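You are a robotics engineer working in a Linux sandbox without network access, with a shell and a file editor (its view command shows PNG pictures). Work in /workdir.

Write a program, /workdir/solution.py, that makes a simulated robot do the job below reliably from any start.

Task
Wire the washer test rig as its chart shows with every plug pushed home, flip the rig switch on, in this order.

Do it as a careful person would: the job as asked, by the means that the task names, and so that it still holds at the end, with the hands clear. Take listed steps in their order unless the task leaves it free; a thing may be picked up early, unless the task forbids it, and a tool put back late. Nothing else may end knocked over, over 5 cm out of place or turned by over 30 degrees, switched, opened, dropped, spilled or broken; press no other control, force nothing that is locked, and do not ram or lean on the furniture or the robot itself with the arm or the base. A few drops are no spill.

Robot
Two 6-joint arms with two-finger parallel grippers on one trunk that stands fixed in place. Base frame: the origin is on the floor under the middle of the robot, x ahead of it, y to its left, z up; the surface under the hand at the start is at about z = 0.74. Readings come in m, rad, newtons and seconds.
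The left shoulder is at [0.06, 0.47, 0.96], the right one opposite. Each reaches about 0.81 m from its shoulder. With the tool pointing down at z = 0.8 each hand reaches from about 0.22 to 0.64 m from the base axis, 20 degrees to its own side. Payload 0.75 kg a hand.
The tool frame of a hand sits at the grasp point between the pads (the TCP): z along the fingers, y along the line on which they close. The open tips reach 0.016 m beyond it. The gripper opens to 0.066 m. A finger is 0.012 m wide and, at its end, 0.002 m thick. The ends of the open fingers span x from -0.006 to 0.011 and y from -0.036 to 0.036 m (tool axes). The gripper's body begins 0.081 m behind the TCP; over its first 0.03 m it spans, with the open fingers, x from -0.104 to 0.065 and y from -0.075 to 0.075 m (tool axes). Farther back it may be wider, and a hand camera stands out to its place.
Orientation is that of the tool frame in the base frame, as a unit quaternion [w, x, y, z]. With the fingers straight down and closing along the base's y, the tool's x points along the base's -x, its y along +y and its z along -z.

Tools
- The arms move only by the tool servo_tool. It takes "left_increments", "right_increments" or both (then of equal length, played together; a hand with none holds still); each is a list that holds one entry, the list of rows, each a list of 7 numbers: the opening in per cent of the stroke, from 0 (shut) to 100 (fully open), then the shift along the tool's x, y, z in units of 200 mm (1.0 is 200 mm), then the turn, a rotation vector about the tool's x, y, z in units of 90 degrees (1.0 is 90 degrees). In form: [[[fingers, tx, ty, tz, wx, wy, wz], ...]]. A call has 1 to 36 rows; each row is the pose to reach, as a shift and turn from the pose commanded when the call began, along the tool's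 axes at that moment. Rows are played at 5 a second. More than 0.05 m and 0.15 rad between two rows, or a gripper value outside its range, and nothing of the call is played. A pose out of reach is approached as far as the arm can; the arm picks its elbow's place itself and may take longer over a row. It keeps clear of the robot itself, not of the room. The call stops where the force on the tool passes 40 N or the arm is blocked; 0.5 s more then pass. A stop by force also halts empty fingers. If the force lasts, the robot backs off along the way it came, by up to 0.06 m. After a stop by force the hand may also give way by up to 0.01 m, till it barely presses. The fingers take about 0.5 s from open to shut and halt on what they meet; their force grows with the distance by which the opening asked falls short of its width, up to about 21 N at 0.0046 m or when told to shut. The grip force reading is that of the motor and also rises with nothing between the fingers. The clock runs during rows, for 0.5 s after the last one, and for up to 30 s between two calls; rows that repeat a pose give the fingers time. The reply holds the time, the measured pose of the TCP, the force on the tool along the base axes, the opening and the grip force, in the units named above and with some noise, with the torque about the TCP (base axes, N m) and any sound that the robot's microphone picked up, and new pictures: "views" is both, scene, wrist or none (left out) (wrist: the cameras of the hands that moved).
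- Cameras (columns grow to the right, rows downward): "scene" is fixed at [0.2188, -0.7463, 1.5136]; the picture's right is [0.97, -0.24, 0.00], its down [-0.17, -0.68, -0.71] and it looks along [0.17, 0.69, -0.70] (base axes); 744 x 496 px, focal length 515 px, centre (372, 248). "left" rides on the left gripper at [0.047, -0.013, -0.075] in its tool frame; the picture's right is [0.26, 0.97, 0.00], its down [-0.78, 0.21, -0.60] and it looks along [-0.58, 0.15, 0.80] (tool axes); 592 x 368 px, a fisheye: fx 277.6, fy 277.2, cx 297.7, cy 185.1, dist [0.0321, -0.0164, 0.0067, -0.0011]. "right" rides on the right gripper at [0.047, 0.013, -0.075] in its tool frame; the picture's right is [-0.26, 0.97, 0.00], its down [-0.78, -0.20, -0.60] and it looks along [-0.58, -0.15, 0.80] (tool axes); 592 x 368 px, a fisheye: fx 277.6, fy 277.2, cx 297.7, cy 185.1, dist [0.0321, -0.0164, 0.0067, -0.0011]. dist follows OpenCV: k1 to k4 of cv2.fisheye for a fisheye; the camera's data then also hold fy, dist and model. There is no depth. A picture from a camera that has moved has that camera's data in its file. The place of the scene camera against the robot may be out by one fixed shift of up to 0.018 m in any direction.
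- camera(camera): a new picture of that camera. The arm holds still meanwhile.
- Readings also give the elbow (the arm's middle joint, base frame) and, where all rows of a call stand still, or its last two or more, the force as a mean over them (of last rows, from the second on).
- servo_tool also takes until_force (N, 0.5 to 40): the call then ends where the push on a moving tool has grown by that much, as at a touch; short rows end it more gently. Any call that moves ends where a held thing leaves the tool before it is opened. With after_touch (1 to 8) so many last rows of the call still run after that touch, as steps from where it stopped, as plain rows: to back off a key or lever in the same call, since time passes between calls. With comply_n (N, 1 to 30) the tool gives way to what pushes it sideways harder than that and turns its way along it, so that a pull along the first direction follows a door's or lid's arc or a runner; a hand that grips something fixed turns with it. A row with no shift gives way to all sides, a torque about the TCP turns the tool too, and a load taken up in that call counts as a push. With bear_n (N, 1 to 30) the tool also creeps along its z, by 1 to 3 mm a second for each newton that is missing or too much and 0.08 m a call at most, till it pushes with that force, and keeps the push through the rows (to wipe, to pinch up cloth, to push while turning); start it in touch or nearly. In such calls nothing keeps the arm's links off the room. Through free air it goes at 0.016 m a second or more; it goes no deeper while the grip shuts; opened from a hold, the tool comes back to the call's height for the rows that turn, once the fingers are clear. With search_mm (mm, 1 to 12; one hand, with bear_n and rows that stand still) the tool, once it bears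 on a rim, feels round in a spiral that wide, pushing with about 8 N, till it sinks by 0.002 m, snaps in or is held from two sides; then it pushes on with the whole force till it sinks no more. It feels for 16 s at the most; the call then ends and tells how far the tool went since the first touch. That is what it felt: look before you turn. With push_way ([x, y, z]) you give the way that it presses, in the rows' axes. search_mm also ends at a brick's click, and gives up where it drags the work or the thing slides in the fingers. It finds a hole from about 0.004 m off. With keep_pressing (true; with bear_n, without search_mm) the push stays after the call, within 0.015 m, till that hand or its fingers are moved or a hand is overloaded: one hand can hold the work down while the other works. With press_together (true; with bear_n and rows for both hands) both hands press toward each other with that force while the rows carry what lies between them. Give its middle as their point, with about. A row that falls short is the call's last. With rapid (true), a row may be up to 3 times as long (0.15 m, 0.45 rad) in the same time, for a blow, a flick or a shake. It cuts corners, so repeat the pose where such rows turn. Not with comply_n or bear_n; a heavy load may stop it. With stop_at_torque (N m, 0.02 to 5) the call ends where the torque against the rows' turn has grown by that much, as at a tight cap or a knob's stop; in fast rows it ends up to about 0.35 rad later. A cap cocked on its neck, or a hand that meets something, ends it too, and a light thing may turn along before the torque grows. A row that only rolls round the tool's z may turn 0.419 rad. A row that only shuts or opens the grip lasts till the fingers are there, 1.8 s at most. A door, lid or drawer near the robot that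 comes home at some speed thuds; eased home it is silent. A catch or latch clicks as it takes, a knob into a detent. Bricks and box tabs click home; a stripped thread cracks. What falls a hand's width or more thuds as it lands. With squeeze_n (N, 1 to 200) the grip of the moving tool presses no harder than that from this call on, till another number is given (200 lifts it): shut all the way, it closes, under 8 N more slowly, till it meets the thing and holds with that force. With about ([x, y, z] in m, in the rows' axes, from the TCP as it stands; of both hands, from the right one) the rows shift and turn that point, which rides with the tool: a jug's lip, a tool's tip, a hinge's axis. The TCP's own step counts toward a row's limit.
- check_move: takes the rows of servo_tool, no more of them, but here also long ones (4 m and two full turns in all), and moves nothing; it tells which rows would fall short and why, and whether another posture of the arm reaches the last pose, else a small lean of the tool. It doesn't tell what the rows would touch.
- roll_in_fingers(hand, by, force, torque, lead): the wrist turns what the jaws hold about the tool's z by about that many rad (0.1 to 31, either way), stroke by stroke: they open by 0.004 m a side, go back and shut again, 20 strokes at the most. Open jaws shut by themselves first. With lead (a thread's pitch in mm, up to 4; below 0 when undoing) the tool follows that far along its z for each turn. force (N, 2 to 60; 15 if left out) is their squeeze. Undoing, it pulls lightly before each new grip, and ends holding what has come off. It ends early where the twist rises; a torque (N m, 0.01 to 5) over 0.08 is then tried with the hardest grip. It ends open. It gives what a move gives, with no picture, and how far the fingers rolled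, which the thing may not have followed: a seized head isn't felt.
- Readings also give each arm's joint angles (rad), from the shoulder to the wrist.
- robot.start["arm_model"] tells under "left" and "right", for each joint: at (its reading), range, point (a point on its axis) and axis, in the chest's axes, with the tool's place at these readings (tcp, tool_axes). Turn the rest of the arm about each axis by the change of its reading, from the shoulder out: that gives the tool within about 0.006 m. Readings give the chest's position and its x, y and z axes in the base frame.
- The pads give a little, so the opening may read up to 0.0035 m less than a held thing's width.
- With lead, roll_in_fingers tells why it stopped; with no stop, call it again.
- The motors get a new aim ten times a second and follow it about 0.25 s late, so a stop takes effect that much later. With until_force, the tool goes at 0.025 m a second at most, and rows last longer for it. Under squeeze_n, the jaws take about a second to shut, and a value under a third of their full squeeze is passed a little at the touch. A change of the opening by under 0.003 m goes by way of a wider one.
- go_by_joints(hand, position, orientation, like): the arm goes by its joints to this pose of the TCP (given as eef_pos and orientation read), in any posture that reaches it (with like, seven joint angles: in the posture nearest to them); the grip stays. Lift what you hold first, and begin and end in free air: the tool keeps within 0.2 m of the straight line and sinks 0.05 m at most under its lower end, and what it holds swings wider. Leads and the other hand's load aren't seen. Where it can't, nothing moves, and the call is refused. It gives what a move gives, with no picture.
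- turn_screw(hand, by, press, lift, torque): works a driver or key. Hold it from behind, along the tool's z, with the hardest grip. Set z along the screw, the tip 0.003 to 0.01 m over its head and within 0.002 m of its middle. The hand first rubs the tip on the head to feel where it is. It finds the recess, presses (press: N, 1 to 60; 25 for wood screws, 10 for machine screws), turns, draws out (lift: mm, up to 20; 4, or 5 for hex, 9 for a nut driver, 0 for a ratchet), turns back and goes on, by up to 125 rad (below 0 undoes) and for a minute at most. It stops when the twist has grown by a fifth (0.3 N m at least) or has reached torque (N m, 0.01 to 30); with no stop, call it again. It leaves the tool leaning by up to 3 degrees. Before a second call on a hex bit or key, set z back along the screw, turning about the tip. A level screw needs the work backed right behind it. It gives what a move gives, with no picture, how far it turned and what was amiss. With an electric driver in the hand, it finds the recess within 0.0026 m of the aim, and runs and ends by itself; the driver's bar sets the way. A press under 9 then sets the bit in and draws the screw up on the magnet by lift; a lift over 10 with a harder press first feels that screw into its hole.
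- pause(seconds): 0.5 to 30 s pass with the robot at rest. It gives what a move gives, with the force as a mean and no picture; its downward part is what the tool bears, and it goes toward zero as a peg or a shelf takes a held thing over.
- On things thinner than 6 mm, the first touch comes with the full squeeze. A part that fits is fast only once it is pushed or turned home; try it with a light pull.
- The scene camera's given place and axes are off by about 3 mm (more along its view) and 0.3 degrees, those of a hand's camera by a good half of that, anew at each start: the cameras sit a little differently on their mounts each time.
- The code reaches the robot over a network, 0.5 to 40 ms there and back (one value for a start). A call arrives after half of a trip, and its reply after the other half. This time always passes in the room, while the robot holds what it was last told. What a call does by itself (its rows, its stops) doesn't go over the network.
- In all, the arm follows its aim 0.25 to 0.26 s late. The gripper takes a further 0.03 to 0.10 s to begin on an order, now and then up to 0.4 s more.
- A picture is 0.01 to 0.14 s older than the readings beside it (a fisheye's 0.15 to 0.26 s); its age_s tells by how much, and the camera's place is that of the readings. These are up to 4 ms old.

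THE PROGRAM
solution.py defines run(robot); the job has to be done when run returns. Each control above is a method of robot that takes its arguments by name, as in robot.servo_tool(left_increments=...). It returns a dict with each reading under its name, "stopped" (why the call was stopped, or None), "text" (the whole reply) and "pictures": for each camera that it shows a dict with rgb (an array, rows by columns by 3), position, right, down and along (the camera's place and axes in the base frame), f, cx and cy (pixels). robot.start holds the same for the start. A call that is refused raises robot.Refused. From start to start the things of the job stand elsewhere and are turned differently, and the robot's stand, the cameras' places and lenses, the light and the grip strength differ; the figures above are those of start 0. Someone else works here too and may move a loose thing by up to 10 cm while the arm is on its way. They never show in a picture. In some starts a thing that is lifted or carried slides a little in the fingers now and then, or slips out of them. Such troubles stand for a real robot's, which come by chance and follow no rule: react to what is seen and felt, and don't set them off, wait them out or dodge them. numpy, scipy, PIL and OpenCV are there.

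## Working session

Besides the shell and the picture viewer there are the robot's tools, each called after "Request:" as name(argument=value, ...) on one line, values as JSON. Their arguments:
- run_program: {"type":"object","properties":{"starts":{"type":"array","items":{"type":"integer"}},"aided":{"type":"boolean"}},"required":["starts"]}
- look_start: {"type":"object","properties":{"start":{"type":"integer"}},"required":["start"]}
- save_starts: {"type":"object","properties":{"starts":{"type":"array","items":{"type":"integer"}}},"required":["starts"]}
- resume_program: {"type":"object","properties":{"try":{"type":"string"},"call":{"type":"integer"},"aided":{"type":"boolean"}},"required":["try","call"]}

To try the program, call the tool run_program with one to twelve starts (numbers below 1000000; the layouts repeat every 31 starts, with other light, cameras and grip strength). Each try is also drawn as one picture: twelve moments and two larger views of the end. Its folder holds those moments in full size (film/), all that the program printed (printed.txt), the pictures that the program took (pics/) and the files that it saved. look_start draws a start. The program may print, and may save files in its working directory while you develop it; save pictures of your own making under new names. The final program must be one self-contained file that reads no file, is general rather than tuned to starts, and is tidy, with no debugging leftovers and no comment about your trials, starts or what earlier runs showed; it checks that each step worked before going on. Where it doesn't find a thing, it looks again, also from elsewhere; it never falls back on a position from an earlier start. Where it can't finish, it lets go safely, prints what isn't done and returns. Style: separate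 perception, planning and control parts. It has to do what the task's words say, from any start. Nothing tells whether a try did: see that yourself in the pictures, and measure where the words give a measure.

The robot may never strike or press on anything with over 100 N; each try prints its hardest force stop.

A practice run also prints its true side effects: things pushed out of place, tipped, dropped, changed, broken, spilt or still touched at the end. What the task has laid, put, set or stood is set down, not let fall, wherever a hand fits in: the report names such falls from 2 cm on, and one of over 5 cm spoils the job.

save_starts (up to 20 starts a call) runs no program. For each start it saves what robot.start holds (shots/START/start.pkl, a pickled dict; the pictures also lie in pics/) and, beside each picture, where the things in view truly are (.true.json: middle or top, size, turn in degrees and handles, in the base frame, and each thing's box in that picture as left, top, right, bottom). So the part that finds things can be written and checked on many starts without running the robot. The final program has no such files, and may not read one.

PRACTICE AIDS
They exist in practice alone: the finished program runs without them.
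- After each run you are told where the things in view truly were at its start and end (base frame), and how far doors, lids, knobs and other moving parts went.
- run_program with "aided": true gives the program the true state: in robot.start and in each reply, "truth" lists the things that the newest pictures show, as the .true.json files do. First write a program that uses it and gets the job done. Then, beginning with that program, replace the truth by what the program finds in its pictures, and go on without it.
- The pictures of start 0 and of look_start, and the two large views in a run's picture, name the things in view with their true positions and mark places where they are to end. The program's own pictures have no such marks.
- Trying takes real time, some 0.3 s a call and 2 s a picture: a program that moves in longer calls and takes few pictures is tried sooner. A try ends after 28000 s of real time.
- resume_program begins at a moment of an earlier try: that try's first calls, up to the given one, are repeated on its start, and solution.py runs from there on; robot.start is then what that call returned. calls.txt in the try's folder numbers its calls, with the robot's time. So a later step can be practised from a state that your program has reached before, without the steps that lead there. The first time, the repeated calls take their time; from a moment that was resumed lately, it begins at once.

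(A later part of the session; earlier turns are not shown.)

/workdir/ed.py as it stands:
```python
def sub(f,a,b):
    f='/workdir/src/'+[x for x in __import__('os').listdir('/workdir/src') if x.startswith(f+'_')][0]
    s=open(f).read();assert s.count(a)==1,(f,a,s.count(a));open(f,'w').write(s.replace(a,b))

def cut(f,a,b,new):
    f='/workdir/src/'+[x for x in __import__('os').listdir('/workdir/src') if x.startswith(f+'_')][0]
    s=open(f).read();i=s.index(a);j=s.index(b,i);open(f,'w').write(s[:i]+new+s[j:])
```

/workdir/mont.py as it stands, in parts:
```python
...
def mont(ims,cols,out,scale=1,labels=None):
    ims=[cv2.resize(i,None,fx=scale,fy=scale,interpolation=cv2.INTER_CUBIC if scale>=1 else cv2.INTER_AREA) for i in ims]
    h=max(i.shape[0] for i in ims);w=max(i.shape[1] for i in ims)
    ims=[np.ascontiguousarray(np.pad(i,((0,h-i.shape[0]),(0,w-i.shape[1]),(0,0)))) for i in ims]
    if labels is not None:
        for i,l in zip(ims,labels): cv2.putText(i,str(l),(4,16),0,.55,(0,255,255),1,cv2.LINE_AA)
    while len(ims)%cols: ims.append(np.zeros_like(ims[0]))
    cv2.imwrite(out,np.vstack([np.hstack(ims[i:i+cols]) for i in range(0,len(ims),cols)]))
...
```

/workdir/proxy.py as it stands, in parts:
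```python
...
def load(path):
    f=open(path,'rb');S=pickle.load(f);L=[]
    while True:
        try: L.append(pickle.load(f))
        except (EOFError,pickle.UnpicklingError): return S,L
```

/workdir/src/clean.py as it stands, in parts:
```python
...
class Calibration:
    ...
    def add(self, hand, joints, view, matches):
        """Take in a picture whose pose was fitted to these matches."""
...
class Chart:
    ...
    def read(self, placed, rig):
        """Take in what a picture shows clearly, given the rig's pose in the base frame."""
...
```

View /workdir/v/m.png

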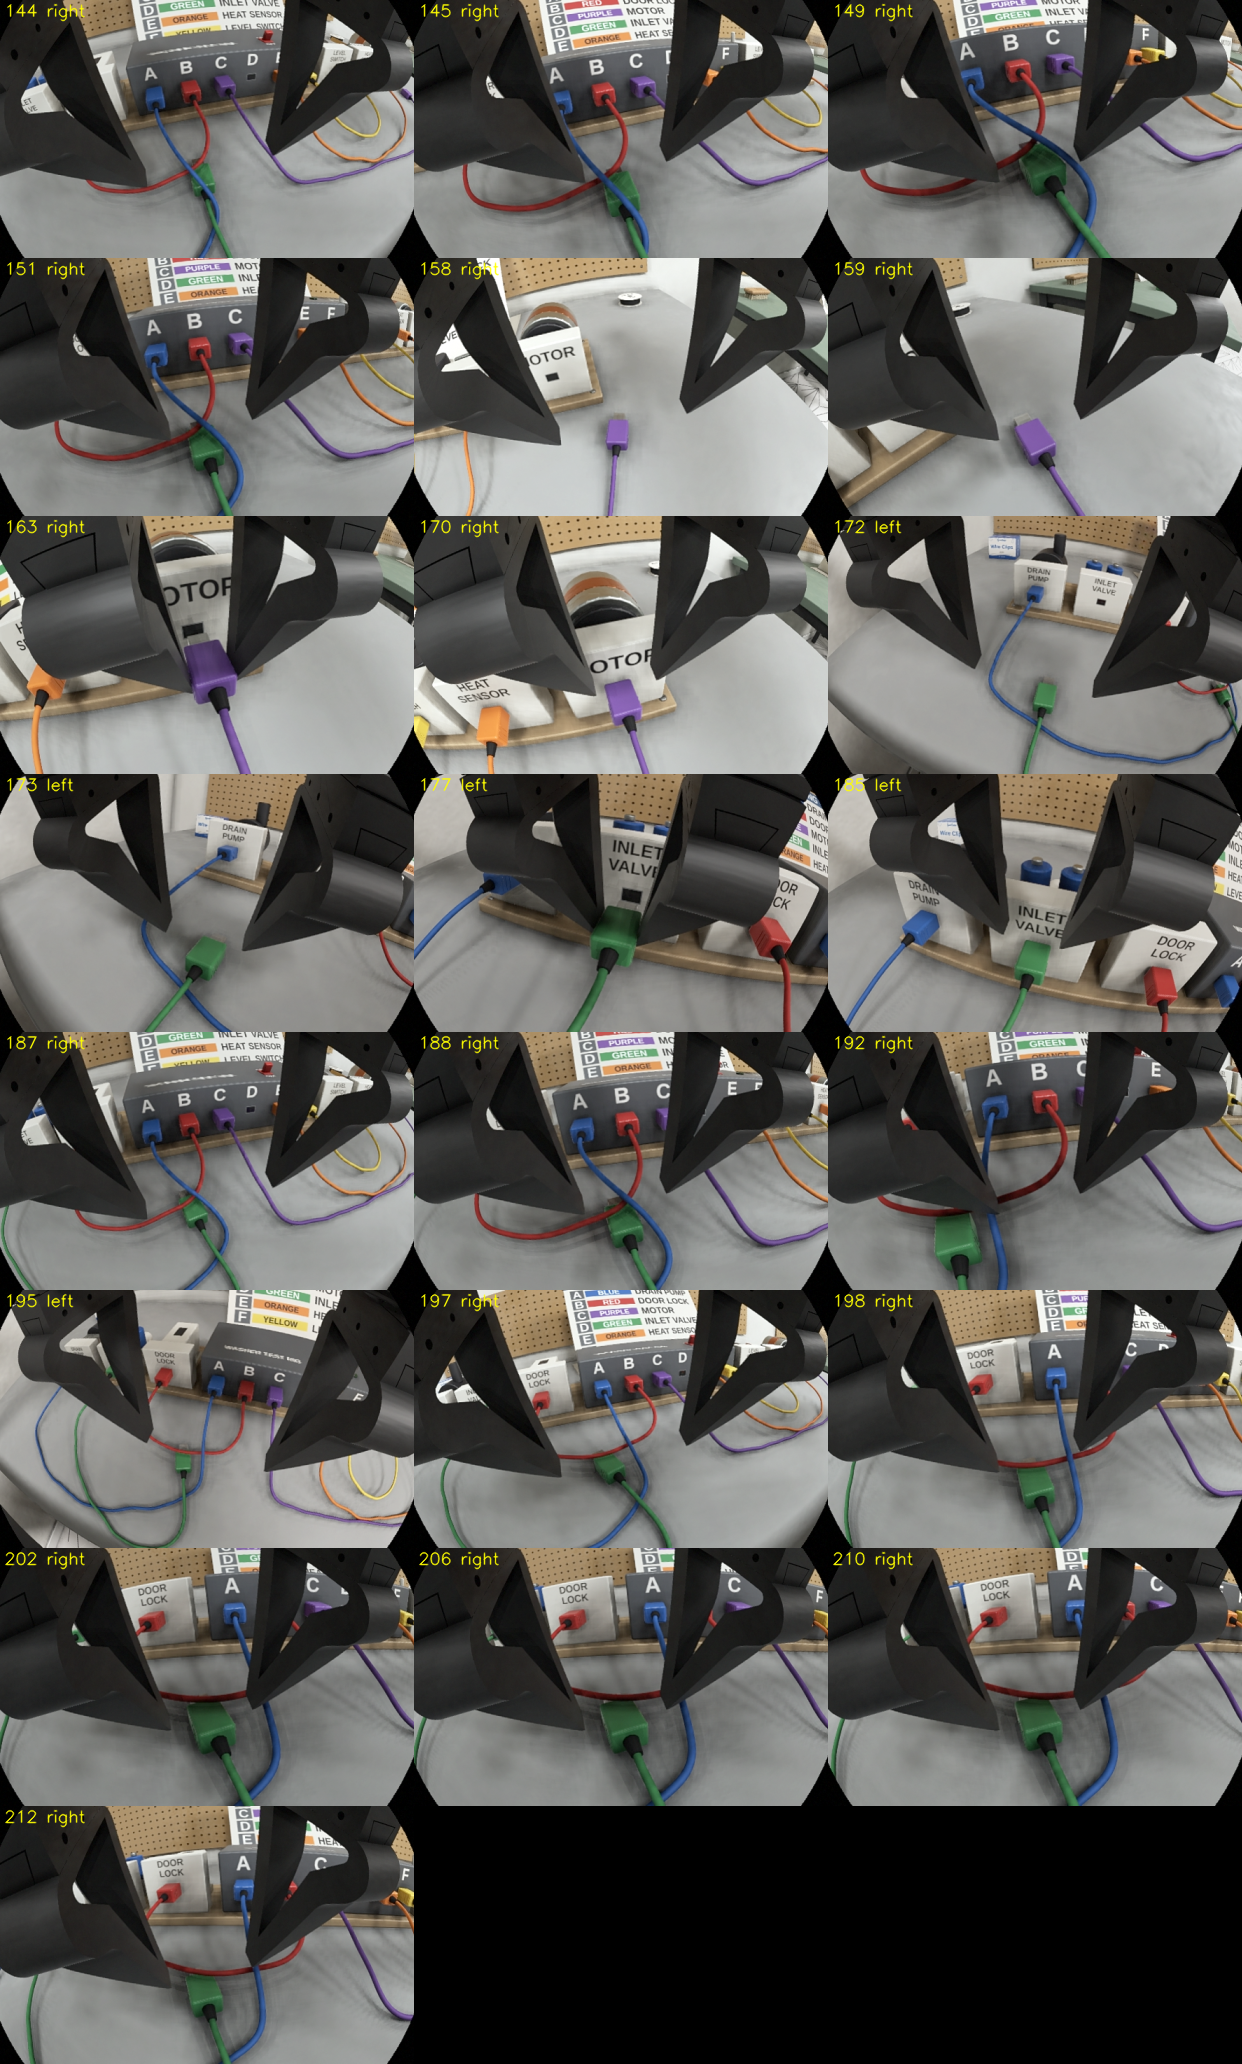

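```bash
cd /workdir; sh build.sh; cp src/clean.py solution.py; python3 - <<'E'
import ast,re,collections,builtins
s=open('solution.py').read();t=ast.parse(s)
uses=collections.Counter()
for n in ast.walk(t):
    if isinstance(n,ast.Name) and isinstance(n.ctx,ast.Load): uses[n.id]+=1
    if isinstance(n,ast.Attribute) and isinstance(n.ctx,ast.Load): uses[n.attr]+=1
defs=set()
for n in ast.walk(t):
    if isinstance(n,(ast.FunctionDef,ast.ClassDef)):
        defs.add(n.name)
        if not uses[n.name] and not n.name.startswith('__'): print('unused def',n.name)
    if isinstance(n,ast.Name) and isinstance(n.ctx,ast.Store):
        defs.add(n.id)
        if not uses[n.id] and n.id!='_': print('unused name',n.id)
    if isinstance(n,ast.Attribute) and isinstance(n.ctx,ast.Store) and not uses[n.attr]: print('unused attr',n.attr)
    if isinstance(n,ast.alias):
        defs.add(n.asname or n.name)
        if not uses[n.asname or n.name]: print('unused import',n.name)
    if isinstance(n,ast.arg): defs.add(n.arg)
    if isinstance(n,ast.ExceptHandler) and n.name: defs.add(n.name)
    if isinstance(n,ast.FunctionDef):
        st={x.id for x in ast.walk(n) if isinstance(x,ast.Name) and isinstance(x.ctx,ast.Store)}|{a.arg for a in n.args.args}
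        ld={x.id for x in ast.walk(n) if isinstance(x,ast.Name) and isinstance(x.ctx,ast.Load)}
        if st-ld-{'_','self'}: print('unused local',n.name,st-ld-{'_','self'})
for n in ast.walk(t):
    if isinstance(n,ast.Name) and n.id not in defs and not hasattr(builtins,n.id): print('undefined',n.id)
print(re.findall(r'.*(?:dbg|open\(|pickle|truth|snap\(|[^.]log\(|import).*',s))
E
grep -n "#" solution.py | grep -v "# ====" ; cat src/p1_font.py | cut -c1-130; tail -c 300 solution.py | cat -A | tail -3
```

```text
unused def run
['import copy', 'import itertools', 'from dataclasses import dataclass', 'from functools import cached_property, lru_cache', 'import cv2', 'import numpy as np', 'from numpy.linalg import inv, norm', 'from PIL import Image, ImageDraw', 'from scipy.spatial.transform import Rotation']
20:# Shapes of the things (m)
33:# The hue of a warm colour is by this share higher in full light than in the shade.
56:# Geometry
164:# Perception: lettering
166:# Bold sans capitals as pen strokes, 100 units high: (advance, stroke, ...).  A stroke lists
167:# points (x, y) and arcs (cx, cy, rx, ry, from degrees, to degrees).
220:# Perception: pictures, and the rig's front in them
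610:# Perception: plugs
907:# Perception: the chart
909:# On the chart's face, from the middle of its foot: rows of a letter, a colour bar and a part's name.
972:# Perception: the switch
989:# Perception: what is known of the bench
1082:# Planning
1084:# Solids as (lower corner, upper corner): the bench, the rig's board, its boxes and the parts on it.
1442:# Control: one arm
1592:# Control: getting about and looking
1699:# Control: the job
1703:# Where one try after another aims a plug's nose: toward the arm's own side, and up.
1710:    # ---------------------------------------------------------------- taking a plug
1802:    # ---------------------------------------------------------------- with a plug in the hand
1878:    # ---------------------------------------------------------------- plugs that are in
1938:    # ---------------------------------------------------------------- the wiring
1984:    # ---------------------------------------------------------------- the switch
# ======================================================================================
# Perception: lettering
# ======================================================================================
# Bold sans capitals as pen strokes, 100 units high: (advance, stroke, ...).  A stroke lists
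# points (x, y) and arcs (cx, cy, rx, ry, from degrees, to degrees).
STEM = [(20.2, -5), (20.2, 105)]
GLYPHS = {
    " ": (40.4,),
    "A": (105, [(11.2, -8), (53.5, 108)], [(93.6, -8), (51.3, 108)], [(28, 33.4), (77, 33.4)]),
    "B": (105, STEM, [(20, 91.9), (58, 72, 23.1, 19.9, 90, -90), (20, 52)],
          [(20, 52), (62, 30, 25.9, 21.9, 90, -90), (20, 8.1)]),
    "C": (105, [(55.6, 50, 39.1, 43.3, 30, 326)]),
    "D": (105, STEM, [(20, 91.9), (49, 50, 39.4, 41.9, 90, -90), (20, 8.1)]),
    "E": (97, STEM, [(20, 91.9), (88.4, 91.9)], [(20, 50.6), (84, 50.6)], [(20, 8.1), (91.3, 8.1)]),
    "F": (88.8, STEM, [(20, 91.9), (83.5, 91.9)], [(20, 44.8), (81.8, 44.8)]),
    "G": (113, [(56.5, 50, 40, 43.3, 30, 322)], [(93.8, 15), (93.8, 53)], [(60, 45), (103, 45)]),
    "H": (105, STEM, [(84.7, -5), (84.7, 105)], [(20, 51.5), (85, 51.5)]),
    "I": (40.4, STEM),
    "K": (105, STEM, [(24, 40), (93, 108)], [(47, 58), (97, -8)]),
    "L": (88.8, STEM, [(20, 8.1), (84.3, 8.1)]),
    "M": (121, [(19, -5), (19, 105)], [(102, -5), (102, 105)], [(25, 108), (63, -5)], [(96, 108), (58, -5)]),
    "N": (105, [(19, -5), (19, 105)], [(86, -5), (86, 105)], [(20, 106), (85, -6)]),
    "O": (113, [(56.5, 50, 40, 43.3, 0, 370)]),
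    "P": (97, STEM, [(20, 91.9), (55, 67.6, 26.5, 24.3, 90, -90), (20, 43.3)]),
    "R": (105, STEM, [(20, 91.9), (60, 69, 25.5, 22.9, 90, -90), (20, 46.1)], [(61, 46), (95, -8)]),
    "S": (97, [(48.5, 73, 30, 20.5, 10, 250), (48.5, 28, 32.5, 21.5, 70, -175)]),
    "T": (88.8, [(44.4, -5), (44.4, 95)], [(1.6, 91.9), (87.2, 91.9)]),
    "U": (105, [(19.2, 105), (52.4, 38, 33.2, 31.3, 180, 360), (85.6, 105)]),
    "V": (97, [(9, 108), (51, -8)], [(88, 108), (46, -8)]),
    "W": (137, [(9, 108), (39, -8)], [(71, 108), (37, -8)], [(66, 108), (100, -8)], [(128, 108), (98, -8)]),
    "Y": (97, [(8, 108), (50, 42)], [(89, 108), (47, 42)], [(48.5, 48), (48.5, -5)]),
}
KERNING = {"AT": -10.8, "VA": -10.8, "LV": -10.8}
PEN = (21.0, 16.2)


def lettering(text, height):
    """Ink (0..1) of a line of capitals `height` pixels high, as wide as its advance."""
    tall = 2 * PEN[0] / PEN[1]
    steps = [GLYPHS[c][0] + KERNING.get(text[i:i + 2], 0) for i, c in enumerate(text)]
    sheet = Image.new("L", (round(2 * sum(steps)), round(100 * tall)))
    pen = ImageDraw.Draw(sheet)
    for letter, left in zip(text, np.cumsum([0] + steps)):
        for stroke in GLYPHS[letter][1:]:
            path = []
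            for item in stroke:
                if len(item) == 2:
                    path.append(item)
                else:
                    turn = np.radians(np.linspace(item[4], item[5], 30))
                    path += zip(item[0] + item[2] * np.cos(turn), item[1] + item[3] * np.sin(turn))
            pen.line([(2 * (left + x), tall * (100 - y)) for x, y in path], 255, round(2 * PEN[0]), "curve")
    size = (round(sum(steps) * height / 100), round(height))
    return cv2.resize(np.asarray(sheet, np.float32) / 255, size, interpolation=cv2.INTER_AREA)


    else:$
        unwired = [socket.name for socket in wirer.sockets if not socket.latched] if wirer.sockets else ["all"]$
        print(f"Not done: the rig is not switched on; sockets left to wire: {', '.join(unwired) or 'none'}.")$
```

```bash
cd /workdir; python3 - <<'E'
from ed import sub
sub('p0','# The hue of a warm colour is by this share higher in full light than in the shade.','# From shade to full light, the hue of a warm colour rises by this share.')
E
sh build.sh; cp src/clean.py solution.py; rm -rf src_v7; cp -r src src_v7; md5sum solution.py
```

```text
d6eb5faab19e034ca392c62b1ff05da2  solution.py
```

Request:
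run_program(starts=[167,168,170,172,174,175,176,177,178,179,182,183])

```text
start 167: the program ran to its end; ended at 390 s after 215 calls; force stops 0; side effects: none; picture: runs/040_start167/film.png
truly, at the start (base frame, m): blue lead middle [0.256, 0.301, 0.712]; blue plug middle [0.371, 0.1, 0.749], turned -94.0 degrees; blue plug middle [0.379, 0.498, 0.748], turned -88.0 degrees; green lead middle [0.379, 0.337, 0.743]; green plug middle [0.476, 0.192, 0.748], turned -89.0 degrees; green plug middle [0.47, 0.482, 0.748], turned -91.0 degrees; red lead middle [0.358, 0.328, 0.745]; red plug middle [0.401, 0.226, 0.748], turned -103.0 degrees; red plug middle [0.449, 0.393, 0.748], turned -107.0 degrees; yellow lead middle [0.398, -0.123, 0.743]; yellow plug middle [0.466, -0.032, 0.748], turned -90.0 degrees; yellow plug middle [0.468, -0.212, 0.748], turned -90.0 degrees; orange lead middle [0.336, -0.123, 0.743]; orange plug middle [0.424, 0.029, 0.748], turned -87.0 degrees; orange plug middle [0.443, -0.261, 0.748], turned -86.0 degrees; purple lead middle [0.327, -0.119, 0.743]
truly, at the end (base frame, m): blue lead middle [0.376, 0.348, 0.753]; blue plug middle [0.526, 0.211, 0.786], turned -92.0 degrees; blue plug middle [0.525, 0.495, 0.786], turned -90.0 degrees; green lead middle [0.438, 0.237, 0.761]; green plug middle [0.525, 0.078, 0.786], turned -91.0 degrees; green plug middle [0.526, 0.395, 0.786], turned -90.0 degrees; red lead middle [0.448, 0.231, 0.772]; red plug middle [0.526, 0.166, 0.786], turned -90.0 degrees; red plug middle [0.526, 0.295, 0.786], turned -90.0 degrees; yellow lead middle [0.445, -0.053, 0.771]; yellow plug middle [0.526, -0.009, 0.786], turned -90.0 degrees; yellow plug middle [0.526, -0.095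, 0.786], turned -90.0 degrees; orange lead middle [0.418, -0.079, 0.76]; orange plug middle [0.526, 0.034, 0.786], turned -89.0 degrees; orange plug middle [0.527, -0.195, 0.786], turned -90.0 degrees; purple lead middle [0.401, -0.081, 0.753]
Done: every plug is home and the rig is switched on.

start 168: the program ran to its end; ended at 384 s after 209 calls; force stops 0; side effects: none; picture: runs/040_start168/film.png
truly, at the start (base frame, m): blue lead middle [0.247, 0.269, 0.708]; blue plug middle [0.379, 0.08, 0.749], turned -89.0 degrees; blue plug middle [0.348, 0.477, 0.748], turned -85.0 degrees; green lead middle [0.27, 0.254, 0.737]; green plug middle [0.387, 0.124, 0.748], turned -82.0 degrees; green plug middle [0.347, 0.412, 0.748], turned -82.0 degrees; red lead middle [0.414, 0.322, 0.743]; red plug middle [0.485, 0.234, 0.748], turned -89.0 degrees; red plug middle [0.481, 0.414, 0.748], turned -89.0 degrees; yellow lead middle [0.357, -0.15, 0.743]; yellow plug middle [0.452, -0.089, 0.748], turned -110.0 degrees; yellow plug middle [0.391, -0.259, 0.748], turned -110.0 degrees; orange lead middle [0.289, -0.202, 0.743]; orange plug middle [0.347, -0.036, 0.748], turned -75.0 degrees; orange plug middle [0.421, -0.317, 0.748], turned -75.0 degrees; purple lead middle [0.338, -0.19, 0.743]
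truly, at the end (base frame, m): blue lead middle [0.405, 0.314, 0.756]; blue plug middle [0.526, 0.16, 0.786], turned -90.0 degrees; blue plug middle [0.526, 0.445, 0.786], turned -91.0 degrees; green lead middle [0.43, 0.19, 0.764]; green plug middle [0.525, 0.028, 0.786], turned -91.0 degrees; green plug middle [0.526, 0.345, 0.786], turned -89.0 degrees; red lead middle [0.448, 0.18, 0.772]; red plug middle [0.526, 0.116, 0.786], turned -90.0 degrees; red plug middle [0.526, 0.245, 0.786], turned -90.0 degrees; yellow lead middle [0.445, -0.102, 0.77]; yellow plug middle [0.526, -0.06, 0.786], turned -90.0 degrees; yellow plug middle [0.525, -0.145, 0.786], turned -90.0 degrees; orange lead middle [0.418, -0.129, 0.759]; orange plug middle [0.525, -0.016, 0.786], turned -90.0 degrees; orange plug middle [0.526, -0.245, 0.786], turned -90.0 degrees; purple lead middle [0.401, -0.14, 0.754]
Done: every plug is home and the rig is switched on.

start 170: the program ran to its end; ended at 374 s after 209 calls; force stops 0; side effects: none; picture: runs/040_start170/film.png
truly, at the start (base frame, m): blue lead middle [0.278, 0.175, 0.726]; blue plug middle [0.429, -0.007, 0.748], turned -87.0 degrees; blue plug middle [0.381, 0.389, 0.748], turned -82.0 degrees; green lead middle [0.289, 0.192, 0.743]; green plug middle [0.382, 0.043, 0.748], turned -92.0 degrees; green plug middle [0.393, 0.333, 0.748], turned -92.0 degrees; red lead middle [0.378, 0.22, 0.743]; red plug middle [0.407, 0.11, 0.748], turned -113.0 degrees; red plug middle [0.477, 0.276, 0.748], turned -113.0 degrees; yellow lead middle [0.364, -0.322, 0.743]; yellow plug middle [0.378, -0.21, 0.748], turned -59.0 degrees; yellow plug middle [0.47, -0.365, 0.748], turned -59.0 degrees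; orange lead middle [0.317, -0.298, 0.744]; orange plug middle [0.399, -0.142, 0.748], turned -82.0 degrees; orange plug middle [0.436, -0.43, 0.748], turned -84.0 degrees; purple lead middle [0.34, -0.273, 0.743]
truly, at the end (base frame, m): blue lead middle [0.378, 0.197, 0.754]; blue plug middle [0.526, 0.06, 0.786], turned -90.0 degrees; blue plug middle [0.525, 0.345, 0.786], turned -90.0 degrees; green lead middle [0.434, 0.086, 0.767]; green plug middle [0.526, -0.072, 0.786], turned -91.0 degrees; green plug middle [0.525, 0.245, 0.786], turned -90.0 degrees; red lead middle [0.449, 0.081, 0.774]; red plug middle [0.527, 0.016, 0.786], turned -90.0 degrees; red plug middle [0.526, 0.145, 0.786], turned -90.0 degrees; yellow lead middle [0.445, -0.202, 0.772]; orange lead middle [0.417, -0.233, 0.76]; orange plug middle [0.526, -0.345, 0.786], turned -90.0 degrees; purple lead middle [0.406, -0.239, 0.755]; purple plug middle [0.526, -0.028, 0.786], turned -90.0 degrees; purple plug middle [0.526, -0.445, 0.786], turned -90.0 degrees; rig switch middle [0.578, -0.11, 0.835], turned to 49.9 degrees (shut 0.0, open 50.0)
truly, parts that move: rig switch turns from 0 (shut) to 50 (open) degrees: 49.9 at the start, 49.9 to 49.9 on the way, 49.9 at the end
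Done: every plug is home and the rig is switched on.

start 172: the program ran to its end; ended at 383 s after 212 calls; force stops 0; side effects: none; picture: runs/040_start172/film.png
truly, at the start (base frame, m): blue lead middle [0.266, 0.225, 0.715]; blue plug middle [0.378, 0.02, 0.748], turned -95.0 degrees; blue plug middle [0.395, 0.419, 0.748], turned -90.0 degrees; green lead middle [0.295, 0.204, 0.743]; green plug middle [0.417, 0.078, 0.748], turned -80.0 degrees; green plug middle [0.368, 0.364, 0.748], turned -80.0 degrees; red lead middle [0.403, 0.204, 0.743]; red plug middle [0.479, 0.12, 0.748], turned -85.0 degrees; red plug middle [0.464, 0.3, 0.748], turned -85.0 degrees; yellow lead middle [0.338, -0.238, 0.745]; yellow plug middle [0.41, -0.153, 0.748], turned -93.0 degrees; yellow plug middle [0.408, -0.313, 0.748], turned -79.0 degrees; orange lead middle [0.338, -0.257, 0.746]; orange plug middle [0.401, -0.098, 0.748], turned -77.0 degrees; orange plug middle [0.47, -0.376, 0.748], turned -79.0 degrees; purple lead middle [0.361, -0.281, 0.743]
truly, at the end (base frame, m): blue lead middle [0.377, 0.249, 0.755]; blue plug middle [0.526, 0.11, 0.786], turned -90.0 degrees; blue plug middle [0.526, 0.395, 0.786], turned -90.0 degrees; green lead middle [0.44, 0.137, 0.759]; green plug middle [0.526, -0.021, 0.786], turned -90.0 degrees; green plug middle [0.526, 0.295, 0.786], turned -89.0 degrees; red lead middle [0.449, 0.131, 0.771]; red plug middle [0.526, 0.066, 0.786], turned -90.0 degrees; red plug middle [0.526, 0.195, 0.786], turned -90.0 degrees; yellow lead middle [0.446, -0.15, 0.767]; yellow plug middle [0.526, -0.109, 0.786], turned -90.0 degrees; yellow plug middle [0.525, -0.194, 0.786], turned -90.0 degrees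; orange lead middle [0.429, -0.194, 0.761]; orange plug middle [0.526, -0.066, 0.786], turned -90.0 degrees; orange plug middle [0.526, -0.295, 0.786], turned -90.0 degrees; purple lead middle [0.402, -0.193, 0.754]
Done: every plug is home and the rig is switched on.

start 174: the program ran to its end; ended at 407 s after 226 calls; force stops 0; side effects: none; picture: runs/040_start174/film.png
truly, at the start (base frame, m): blue lead middle [0.235, 0.123, 0.691]; blue plug middle [0.37, -0.047, 0.751], turned -84.0 degrees; blue plug middle [0.312, 0.352, 0.748], turned -68.0 degrees; green lead middle [0.286, 0.193, 0.742]; green plug middle [0.367, 0.051, 0.748], turned -97.0 degrees; green plug middle [0.403, 0.339, 0.748], turned -97.0 degrees; red lead middle [0.39, 0.074, 0.743]; red plug middle [0.48, 0.004, 0.748], turned -74.0 degrees; red plug middle [0.432, 0.178, 0.748], turned -74.0 degrees; yellow lead middle [0.363, -0.253, 0.743]; yellow plug middle [0.457, -0.191, 0.748], turned -109.0 degrees; yellow plug middle [0.399, -0.361, 0.748], turned -109.0 degrees; orange lead middle [0.326, -0.28, 0.745]; orange plug middle [0.427, -0.13, 0.748], turned -86.0 degrees; orange plug middle [0.421, -0.422, 0.748], turned -86.0 degrees; purple lead middle [0.343, -0.283, 0.743]
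truly, at the end (base frame, m): blue lead middle [0.378, 0.196, 0.755]; blue plug middle [0.526, 0.06, 0.786], turned -90.0 degrees; blue plug middle [0.526, 0.345, 0.786], turned -90.0 degrees; green lead middle [0.439, 0.076, 0.762]; green plug middle [0.526, -0.072, 0.786], turned -90.0 degrees; green plug middle [0.526, 0.245, 0.786], turned -90.0 degrees; red lead middle [0.45, 0.083, 0.771]; red plug middle [0.526, 0.016, 0.786], turned -90.0 degrees; red plug middle [0.526, 0.145, 0.786], turned -90.0 degrees; yellow lead middle [0.445, -0.202, 0.77]; yellow plug middle [0.526, -0.16, 0.786], turned -90.0 degrees; yellow plug middle [0.525, -0.245, 0.786], turned -90.0 degrees; orange lead middle [0.418, -0.229, 0.759]; orange plug middle [0.526, -0.116, 0.786], turned -90.0 degrees; orange plug middle [0.526, -0.345, 0.786], turned -90.0 degrees; purple lead middle [0.401, -0.246, 0.754]
Done: every plug is home and the rig is switched on.

start 175: the program ran to its end; ended at 438 s after 241 calls; force stops 0; side effects: none; picture: runs/040_start175/film.png
truly, at the start (base frame, m): blue lead middle [0.301, 0.234, 0.742]; blue plug middle [0.469, 0.067, 0.748], turned -77.0 degrees; blue plug middle [0.383, 0.457, 0.748], turned -78.0 degrees; green lead middle [0.342, 0.298, 0.743]; green plug middle [0.381, 0.15, 0.748], turned -108.0 degrees; green plug middle [0.47, 0.425, 0.748], turned -108.0 degrees; red lead middle [0.409, 0.223, 0.743]; red plug middle [0.484, 0.138, 0.748], turned -86.0 degrees; red plug middle [0.472, 0.318, 0.748], turned -86.0 degrees; yellow lead middle [0.38, -0.233, 0.743]; yellow plug middle [0.409, -0.121, 0.748], turned -65.0 degrees; yellow plug middle [0.474, -0.281, 0.748], turned -58.0 degrees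; orange lead middle [0.344, -0.181, 0.743]; orange plug middle [0.454, -0.043, 0.748], turned -90.0 degrees; orange plug middle [0.435, -0.332, 0.748], turned -95.0 degrees; purple lead middle [0.292, -0.198, 0.743]
truly, at the end (base frame, m): blue lead middle [0.378, 0.295, 0.755]; blue plug middle [0.526, 0.16, 0.786], turned -90.0 degrees; blue plug middle [0.526, 0.445, 0.786], turned -90.0 degrees; green lead middle [0.451, 0.172, 0.776]; green plug middle [0.526, 0.028, 0.786], turned -90.0 degrees; green plug middle [0.526, 0.345, 0.786], turned -89.0 degrees; red lead middle [0.45, 0.18, 0.771]; red plug middle [0.526, 0.116, 0.786], turned -89.0 degrees; red plug middle [0.527, 0.245, 0.786], turned -90.0 degrees; yellow lead middle [0.446, -0.1, 0.769]; yellow plug middle [0.526, -0.06, 0.786], turned -90.0 degrees; yellow plug middle [0.526, -0.145, 0.785], turned -90.0 degrees; orange lead middle [0.418, -0.128, 0.759]; orange plug middle [0.525, -0.016, 0.786], turned -91.0 degrees; orange plug middle [0.525, -0.245, 0.785], turned -91.0 degrees; purple lead middle [0.4, -0.135, 0.755]
Setback: the BLUE plug didn't go into DRAIN PUMP.
Done: every plug is home and the rig is switched on.

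start 176: the program ran to its end; ended at 442 s after 244 calls; force stops 0; side effects: none; picture: runs/040_start176/film.png
truly, at the start (base frame, m): blue lead middle [0.274, 0.211, 0.73]; blue plug middle [0.438, 0.039, 0.748], turned -79.0 degrees; blue plug middle [0.36, 0.432, 0.748], turned -80.0 degrees; green lead middle [0.369, 0.228, 0.743]; green plug middle [0.466, 0.082, 0.748], turned -90.0 degrees; green plug middle [0.468, 0.372, 0.748], turned -90.0 degrees; red lead middle [0.319, 0.223, 0.744]; red plug middle [0.395, 0.14, 0.748], turned -85.0 degrees; red plug middle [0.38, 0.319, 0.748], turned -85.0 degrees; yellow lead middle [0.358, -0.237, 0.743]; yellow plug middle [0.442, -0.161, 0.748], turned -100.0 degrees; yellow plug middle [0.41, -0.338, 0.748], turned -100.0 degrees; orange lead middle [0.321, -0.24, 0.744]; orange plug middle [0.432, -0.099, 0.748], turned -88.0 degrees; orange plug middle [0.413, -0.387, 0.748], turned -93.0 degrees; purple lead middle [0.342, -0.248, 0.743]
truly, at the end (base frame, m): blue lead middle [0.38, 0.264, 0.755]; blue plug middle [0.526, 0.11, 0.786], turned -91.0 degrees; blue plug middle [0.526, 0.395, 0.786], turned -90.0 degrees; green lead middle [0.439, 0.136, 0.761]; green plug middle [0.526, -0.022, 0.786], turned -90.0 degrees; green plug middle [0.526, 0.295, 0.785], turned -90.0 degrees; red lead middle [0.449, 0.131, 0.772]; red plug middle [0.526, 0.066, 0.786], turned -90.0 degrees; red plug middle [0.526, 0.195, 0.786], turned -90.0 degrees; yellow lead middle [0.446, -0.152, 0.77]; yellow plug middle [0.526, -0.11, 0.786], turned -90.0 degrees; yellow plug middle [0.526, -0.195, 0.786], turned -90.0 degrees; orange lead middle [0.417, -0.181, 0.761]; orange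 plug middle [0.526, -0.066, 0.786], turned -90.0 degrees; orange plug middle [0.526, -0.295, 0.786], turned -90.0 degrees; purple lead middle [0.404, -0.186, 0.754]
Setback: the RED plug isn't where it was.
Setback: the RED plug isn't where it was.
Setback: the RED plug isn't where it was.
Done: every plug is home and the rig is switched on.

start 177: the program ran to its end; ended at 407 s after 214 calls; force stops 0; side effects: none; picture: runs/040_start177/film.png
truly, at the start (base frame, m): blue lead middle [0.253, 0.15, 0.707]; blue plug middle [0.411, -0.019, 0.748], turned -83.0 degrees; blue plug middle [0.326, 0.372, 0.748], turned -76.0 degrees; green lead middle [0.297, 0.174, 0.743]; green plug middle [0.395, 0.028, 0.748], turned -90.0 degrees; green plug middle [0.396, 0.318, 0.748], turned -90.0 degrees; red lead middle [0.378, 0.168, 0.743]; red plug middle [0.433, 0.07, 0.748], turned -98.0 degrees; red plug middle [0.459, 0.248, 0.748], turned -98.0 degrees; yellow lead middle [0.381, -0.282, 0.743]; yellow plug middle [0.46, -0.201, 0.748], turned -97.0 degrees; yellow plug middle [0.439, -0.38, 0.748], turned -97.0 degrees; orange lead middle [0.342, -0.282, 0.744]; orange plug middle [0.424, -0.15, 0.748], turned -100.0 degrees; orange plug middle [0.456, -0.437, 0.748], turned -99.0 degrees; purple lead middle [0.32, -0.278, 0.743]
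truly, at the end (base frame, m): blue lead middle [0.378, 0.197, 0.754]; blue plug middle [0.527, 0.06, 0.786], turned -90.0 degrees; blue plug middle [0.526, 0.345, 0.786], turned -90.0 degrees; green lead middle [0.434, 0.086, 0.768]; green plug middle [0.526, -0.072, 0.786], turned -90.0 degrees; green plug middle [0.526, 0.245, 0.786], turned -90.0 degrees; red lead middle [0.449, 0.081, 0.77]; red plug middle [0.526, 0.016, 0.786], turned -90.0 degrees; red plug middle [0.526, 0.145, 0.786], turned -90.0 degrees; yellow lead middle [0.445, -0.203, 0.772]; yellow plug middle [0.526, -0.16, 0.786], turned -90.0 degrees; yellow plug middle [0.526, -0.245, 0.786], turned -90.0 degrees; orange lead middle [0.418, -0.229, 0.76]; orange plug middle [0.526, -0.116, 0.786], turned -90.0 degrees; orange plug middle [0.525, -0.345, 0.786], turned -90.0 degrees; purple lead middle [0.4, -0.235, 0.755]
Setback: the plug slipped out of the fingers.
Done: every plug is home and the rig is switched on.

start 178: the program ran to its end; ended at 402 s after 229 calls; force stops 0; side effects: none; picture: runs/040_start178/film.png
truly, at the start (base frame, m): blue lead middle [0.341, 0.353, 0.743]; blue plug middle [0.465, 0.151, 0.748], turned -91.0 degrees; blue plug middle [0.473, 0.551, 0.748], turned -91.0 degrees; green lead middle [0.346, 0.344, 0.743]; green plug middle [0.434, 0.192, 0.748], turned -94.0 degrees; green plug middle [0.455, 0.481, 0.748], turned -94.0 degrees; red lead middle [0.385, 0.347, 0.743]; red plug middle [0.428, 0.242, 0.748], turned -105.0 degrees; red plug middle [0.474, 0.416, 0.748], turned -105.0 degrees; yellow lead middle [0.323, -0.129, 0.743]; yellow plug middle [0.39, -0.037, 0.748], turned -88.0 degrees; yellow plug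 middle [0.396, -0.217, 0.748], turned -88.0 degrees; orange lead middle [0.372, -0.139, 0.743]; orange plug middle [0.463, 0.011, 0.748], turned -87.0 degrees; orange plug middle [0.478, -0.278, 0.748], turned -87.0 degrees; purple lead middle [0.293, -0.143, 0.742]
truly, at the end (base frame, m): blue lead middle [0.38, 0.349, 0.754]; blue plug middle [0.526, 0.21, 0.786], turned -90.0 degrees; green lead middle [0.434, 0.236, 0.767]; green plug middle [0.526, 0.078, 0.786], turned -90.0 degrees; green plug middle [0.525, 0.395, 0.786], turned -90.0 degrees; red lead middle [0.448, 0.23, 0.775]; red plug middle [0.526, 0.166, 0.787], turned -89.0 degrees; red plug middle [0.526, 0.295, 0.786], turned -90.0 degrees; yellow lead middle [0.446, -0.057, 0.769]; yellow plug middle [0.526, -0.011, 0.786], turned -88.0 degrees; yellow plug middle [0.526, -0.095, 0.787], turned -89.0 degrees; orange lead middle [0.417, -0.079, 0.76]; orange plug middle [0.526, 0.034, 0.786], turned -90.0 degrees; orange plug middle [0.526, -0.195, 0.786], turned -91.0 degrees; purple lead middle [0.399, -0.086, 0.754]; purple plug middle [0.526, 0.122, 0.785], turned -90.0 degrees
Done: every plug is home and the rig is switched on.

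start 179: the program ran to its end; ended at 387 s after 206 calls; force stops 0; side effects: none; picture: runs/040_start179/film.png
truly, at the start (base frame, m): blue lead middle [0.277, 0.183, 0.743]; blue plug middle [0.384, -0.029, 0.748], turned -96.0 degrees; blue plug middle [0.426, 0.369, 0.748], turned -96.0 degrees; green lead middle [0.268, 0.132, 0.744]; green plug middle [0.407, 0.024, 0.748], turned -72.0 degrees; green plug middle [0.317, 0.301, 0.748], turned -72.0 degrees; red lead middle [0.332, 0.247, 0.743]; red plug middle [0.365, 0.141, 0.748], turned -111.0 degrees; red plug middle [0.428, 0.309, 0.748], turned -111.0 degrees; yellow lead middle [0.314, -0.307, 0.743]; yellow plug middle [0.357, -0.201, 0.748], turned -74.0 degrees; yellow plug middle [0.405, -0.375, 0.748], turned -74.0 degrees; orange lead middle [0.293, -0.275, 0.743]; orange plug middle [0.414, -0.148, 0.748], turned -99.0 degrees; orange plug middle [0.368, -0.434, 0.748], turned -99.0 degrees; purple lead middle [0.258, -0.276, 0.743]
truly, at the end (base frame, m): blue lead middle [0.329, 0.19, 0.754]; blue plug middle [0.475, 0.06, 0.786], turned -90.0 degrees; blue plug middle [0.475, 0.345, 0.786], turned -90.0 degrees; green lead middle [0.387, 0.086, 0.763]; green plug middle [0.476, -0.072, 0.785], turned -90.0 degrees; green plug middle [0.475, 0.245, 0.786], turned -90.0 degrees; red lead middle [0.399, 0.076, 0.773]; red plug middle [0.476, 0.016, 0.786], turned -90.0 degrees; red plug middle [0.476, 0.145, 0.785], turned -89.0 degrees; yellow lead middle [0.395, -0.203, 0.77]; yellow plug middle [0.476, -0.16, 0.786], turned -90.0 degrees; yellow plug middle [0.476, -0.245, 0.786], turned -90.0 degrees; orange lead middle [0.368, -0.229, 0.76];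 orange plug middle [0.476, -0.116, 0.786], turned -90.0 degrees; orange plug middle [0.476, -0.345, 0.786], turned -90.0 degrees; purple lead middle [0.351, -0.235, 0.754]
Done: every plug is home and the rig is switched on.

start 182: the program ran to its end; ended at 383 s after 216 calls; force stops 0; side effects: none; picture: runs/040_start182/film.png
truly, at the start (base frame, m): blue lead middle [0.232, 0.191, 0.72]; blue plug middle [0.363, -0.002, 0.748], turned -91.0 degrees; blue plug middle [0.347, 0.397, 0.748], turned -85.0 degrees; green lead middle [0.274, 0.2, 0.743]; green plug middle [0.363, 0.049, 0.748], turned -94.0 degrees; green plug middle [0.382, 0.338, 0.748], turned -94.0 degrees; red lead middle [0.319, 0.224, 0.743]; red plug middle [0.341, 0.113, 0.748], turned -116.0 degrees; red plug middle [0.421, 0.274, 0.748], turned -116.0 degrees; yellow lead middle [0.349, -0.296, 0.743]; yellow plug middle [0.424, -0.211, 0.748], turned -94.0 degrees; yellow plug middle [0.411, -0.39, 0.748], turned -94.0 degrees; orange lead middle [0.258, -0.29, 0.743]; orange plug middle [0.352, -0.141, 0.748], turned -88.0 degrees; orange plug middle [0.362, -0.431, 0.748], turned -88.0 degrees; purple lead middle [0.229, -0.298, 0.718]
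truly, at the end (base frame, m): blue lead middle [0.328, 0.2, 0.754]; blue plug middle [0.476, 0.06, 0.786], turned -90.0 degrees; blue plug middle [0.476, 0.345, 0.786], turned -90.0 degrees; green lead middle [0.384, 0.087, 0.767]; green plug middle [0.476, -0.072, 0.786], turned -91.0 degrees; green plug middle [0.476, 0.245, 0.786], turned -90.0 degrees; red lead middle [0.399, 0.081, 0.772]; red plug middle [0.477, 0.016, 0.786], turned -90.0 degrees; red plug middle [0.476, 0.145, 0.786], turned -90.0 degrees; yellow lead middle [0.396, -0.203, 0.771]; yellow plug middle [0.476, -0.16, 0.786], turned -90.0 degrees; orange lead middle [0.368, -0.229, 0.76]; orange plug middle [0.475, -0.116, 0.786], turned -90.0 degrees; orange plug middle [0.476, -0.345, 0.786], turned -90.0 degrees; purple lead middle [0.351, -0.233, 0.756]; purple plug middle [0.476, -0.028, 0.786], turned -90.0 degrees
Done: every plug is home and the rig is switched on.

start 183: the program ran to its end; ended at 398 s after 225 calls; force stops 0; side effects: none; picture: runs/040_start183/film.png
truly, at the start (base frame, m): blue lead middle [0.229, 0.239, 0.723]; blue plug middle [0.338, 0.03, 0.748], turned -97.0 degrees; blue plug middle [0.374, 0.428, 0.748], turned -89.0 degrees; green lead middle [0.21, 0.212, 0.732]; green plug middle [0.316, 0.077, 0.748], turned -85.0 degrees; green plug middle [0.299, 0.366, 0.748], turned -83.0 degrees; red lead middle [0.313, 0.208, 0.743]; red plug middle [0.379, 0.116, 0.748], turned -92.0 degrees; red plug middle [0.384, 0.296, 0.748], turned -92.0 degrees; yellow lead middle [0.328, -0.238, 0.743]; yellow plug middle [0.387, -0.141, 0.748], turned -84.0 degrees; yellow plug middle [0.407, -0.32, 0.748], turned -84.0 degrees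; orange lead middle [0.251, -0.235, 0.743]; orange plug middle [0.339, -0.083, 0.748], turned -86.0 degrees; orange plug middle [0.361, -0.373, 0.748], turned -86.0 degrees; purple lead middle [0.226, -0.236, 0.725]
truly, at the end (base frame, m): blue lead middle [0.328, 0.245, 0.755]; blue plug middle [0.475, 0.11, 0.786], turned -90.0 degrees; blue plug middle [0.476, 0.395, 0.786], turned -90.0 degrees; green lead middle [0.389, 0.137, 0.763]; green plug middle [0.475, -0.022, 0.786], turned -90.0 degrees; green plug middle [0.476, 0.295, 0.786], turned -90.0 degrees; red lead middle [0.399, 0.13, 0.771]; red plug middle [0.476, 0.066, 0.786], turned -90.0 degrees; red plug middle [0.476, 0.195, 0.786], turned -90.0 degrees; yellow lead middle [0.396, -0.152, 0.77]; yellow plug middle [0.476, -0.11, 0.786], turned -90.0 degrees; yellow plug middle [0.476, -0.195, 0.786], turned -90.0 degrees; orange lead middle [0.368, -0.179, 0.759]; orange plug middle [0.476, -0.066, 0.786], turned -90.0 degrees; orange plug middle [0.476, -0.295, 0.786], turned -90.0 degrees; purple lead middle [0.349, -0.186, 0.755]
Done: every plug is home and the rig is switched on.
```

```bash
cd /workdir; ls runs/040_start176 runs/040_start176/film; ls runs/040_start176/pics | tail -22 | tr '\n' ' '; cat mont.py; python3 -c "
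import cv2;print(cv2.imread('runs/040_start176/film.png').shape)"
```

```text
runs/040_start176:
calls.txt
film
film.png
pics
printed.txt
solution.py

runs/040_start176/film:
00_0s.png
01_23s.png
02_54s.png
03_79s.png
04_104s.png
05_130s.png
06_156s.png
07_196s.png
08_242s.png
09_301s.png
10_372s.png
11_442s.png
256_left.json 256_left.png 259_left.json 259_left.png 267_left.json 267_left.png 268_left.json 268_left.png 269_left.json 269_left.png 270_left.json 270_left.png 273_right.json 273_right.png 274_right.json 274_right.png 275_right.json 275_right.png 276_right.json 276_right.png 284_right.json 284_right.png import cv2,numpy as np,sys,glob
def mont(ims,cols,out,scale=1,labels=None):
    ims=[cv2.resize(i,None,fx=scale,fy=scale,interpolation=cv2.INTER_CUBIC if scale>=1 else cv2.INTER_AREA) for i in ims]
    h=max(i.shape[0] for i in ims);w=max(i.shape[1] for i in ims)
    ims=[np.ascontiguousarray(np.pad(i,((0,h-i.shape[0]),(0,w-i.shape[1]),(0,0)))) for i in ims]
    if labels is not None:
        for i,l in zip(ims,labels): cv2.putText(i,str(l),(4,16),0,.55,(0,255,255),1,cv2.LINE_AA)
    while len(ims)%cols: ims.append(np.zeros_like(ims[0]))
    cv2.imwrite(out,np.vstack([np.hstack(ims[i:i+cols]) for i in range(0,len(ims),cols)]))
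if __name__=='__main__':
    run,cols,scale=sys.argv[1],int(sys.argv[2]),float(sys.argv[3])
    run=glob.glob(f'runs/{int(run):03d}_*')[0]
    ims=[];lab=[]
    for n in sys.argv[4:]:
        for f in sorted(glob.glob(f'{run}/pics/{int(n):03d}_*.png')):
            im=cv2.imread(f)
            if 'scene' not in f: im=im[::-1,::-1]
            ims.append(im);lab.append(f.split('/')[-1])
    mont(ims,cols,'v/m.png',scale,lab)
(1000, 1280, 3)
```

View /workdir/runs/040_start176/film.png

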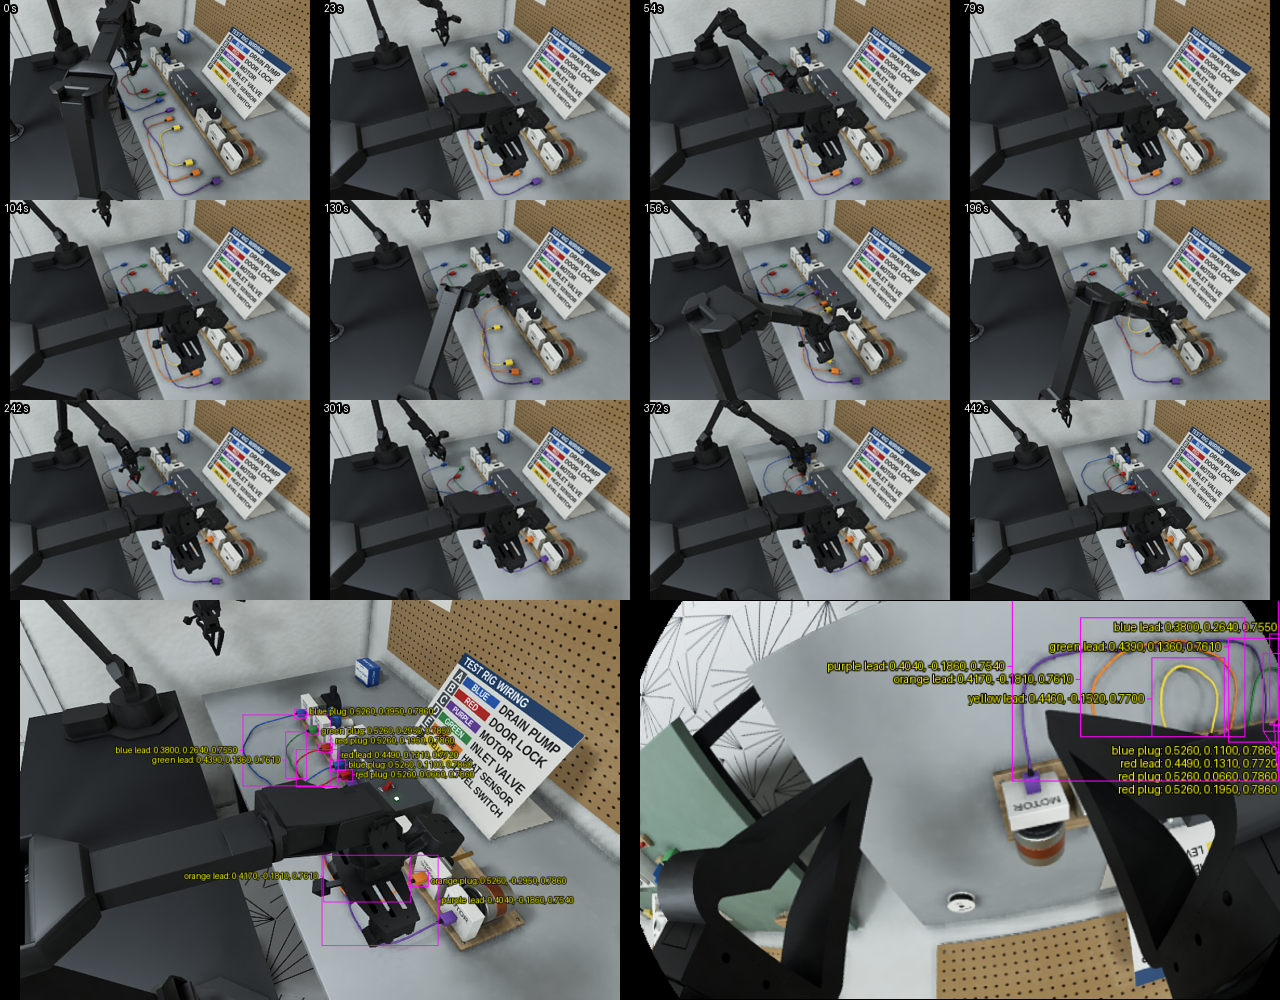

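```bash
cd /workdir; cat > fin.py <<'E'
import sys,glob,json,cv2,numpy as np
from mont import mont
ims=[];lab=[]
for d in sorted(glob.glob(f'runs/{int(sys.argv[1]):03d}_*')):
    fs=sorted(f for f in glob.glob(d+'/pics/*.png') if 'scene' not in f)
    ys=[json.load(open(f[:-4]+'.json'))['position'][1] for f in fs[-13:]]
    for f in (fs[-1],fs[-13:][int(np.argmin(ys))]):
        ims.append(np.ascontiguousarray(cv2.imread(f)[::-1,::-1][20:260,110:480]));lab.append(d.split('start')[1]+' '+f.split('/')[-1][:3])
mont(ims,4,'v/m.png',1,lab)
E
python3 fin.py 40
```

```text
(no output)
```

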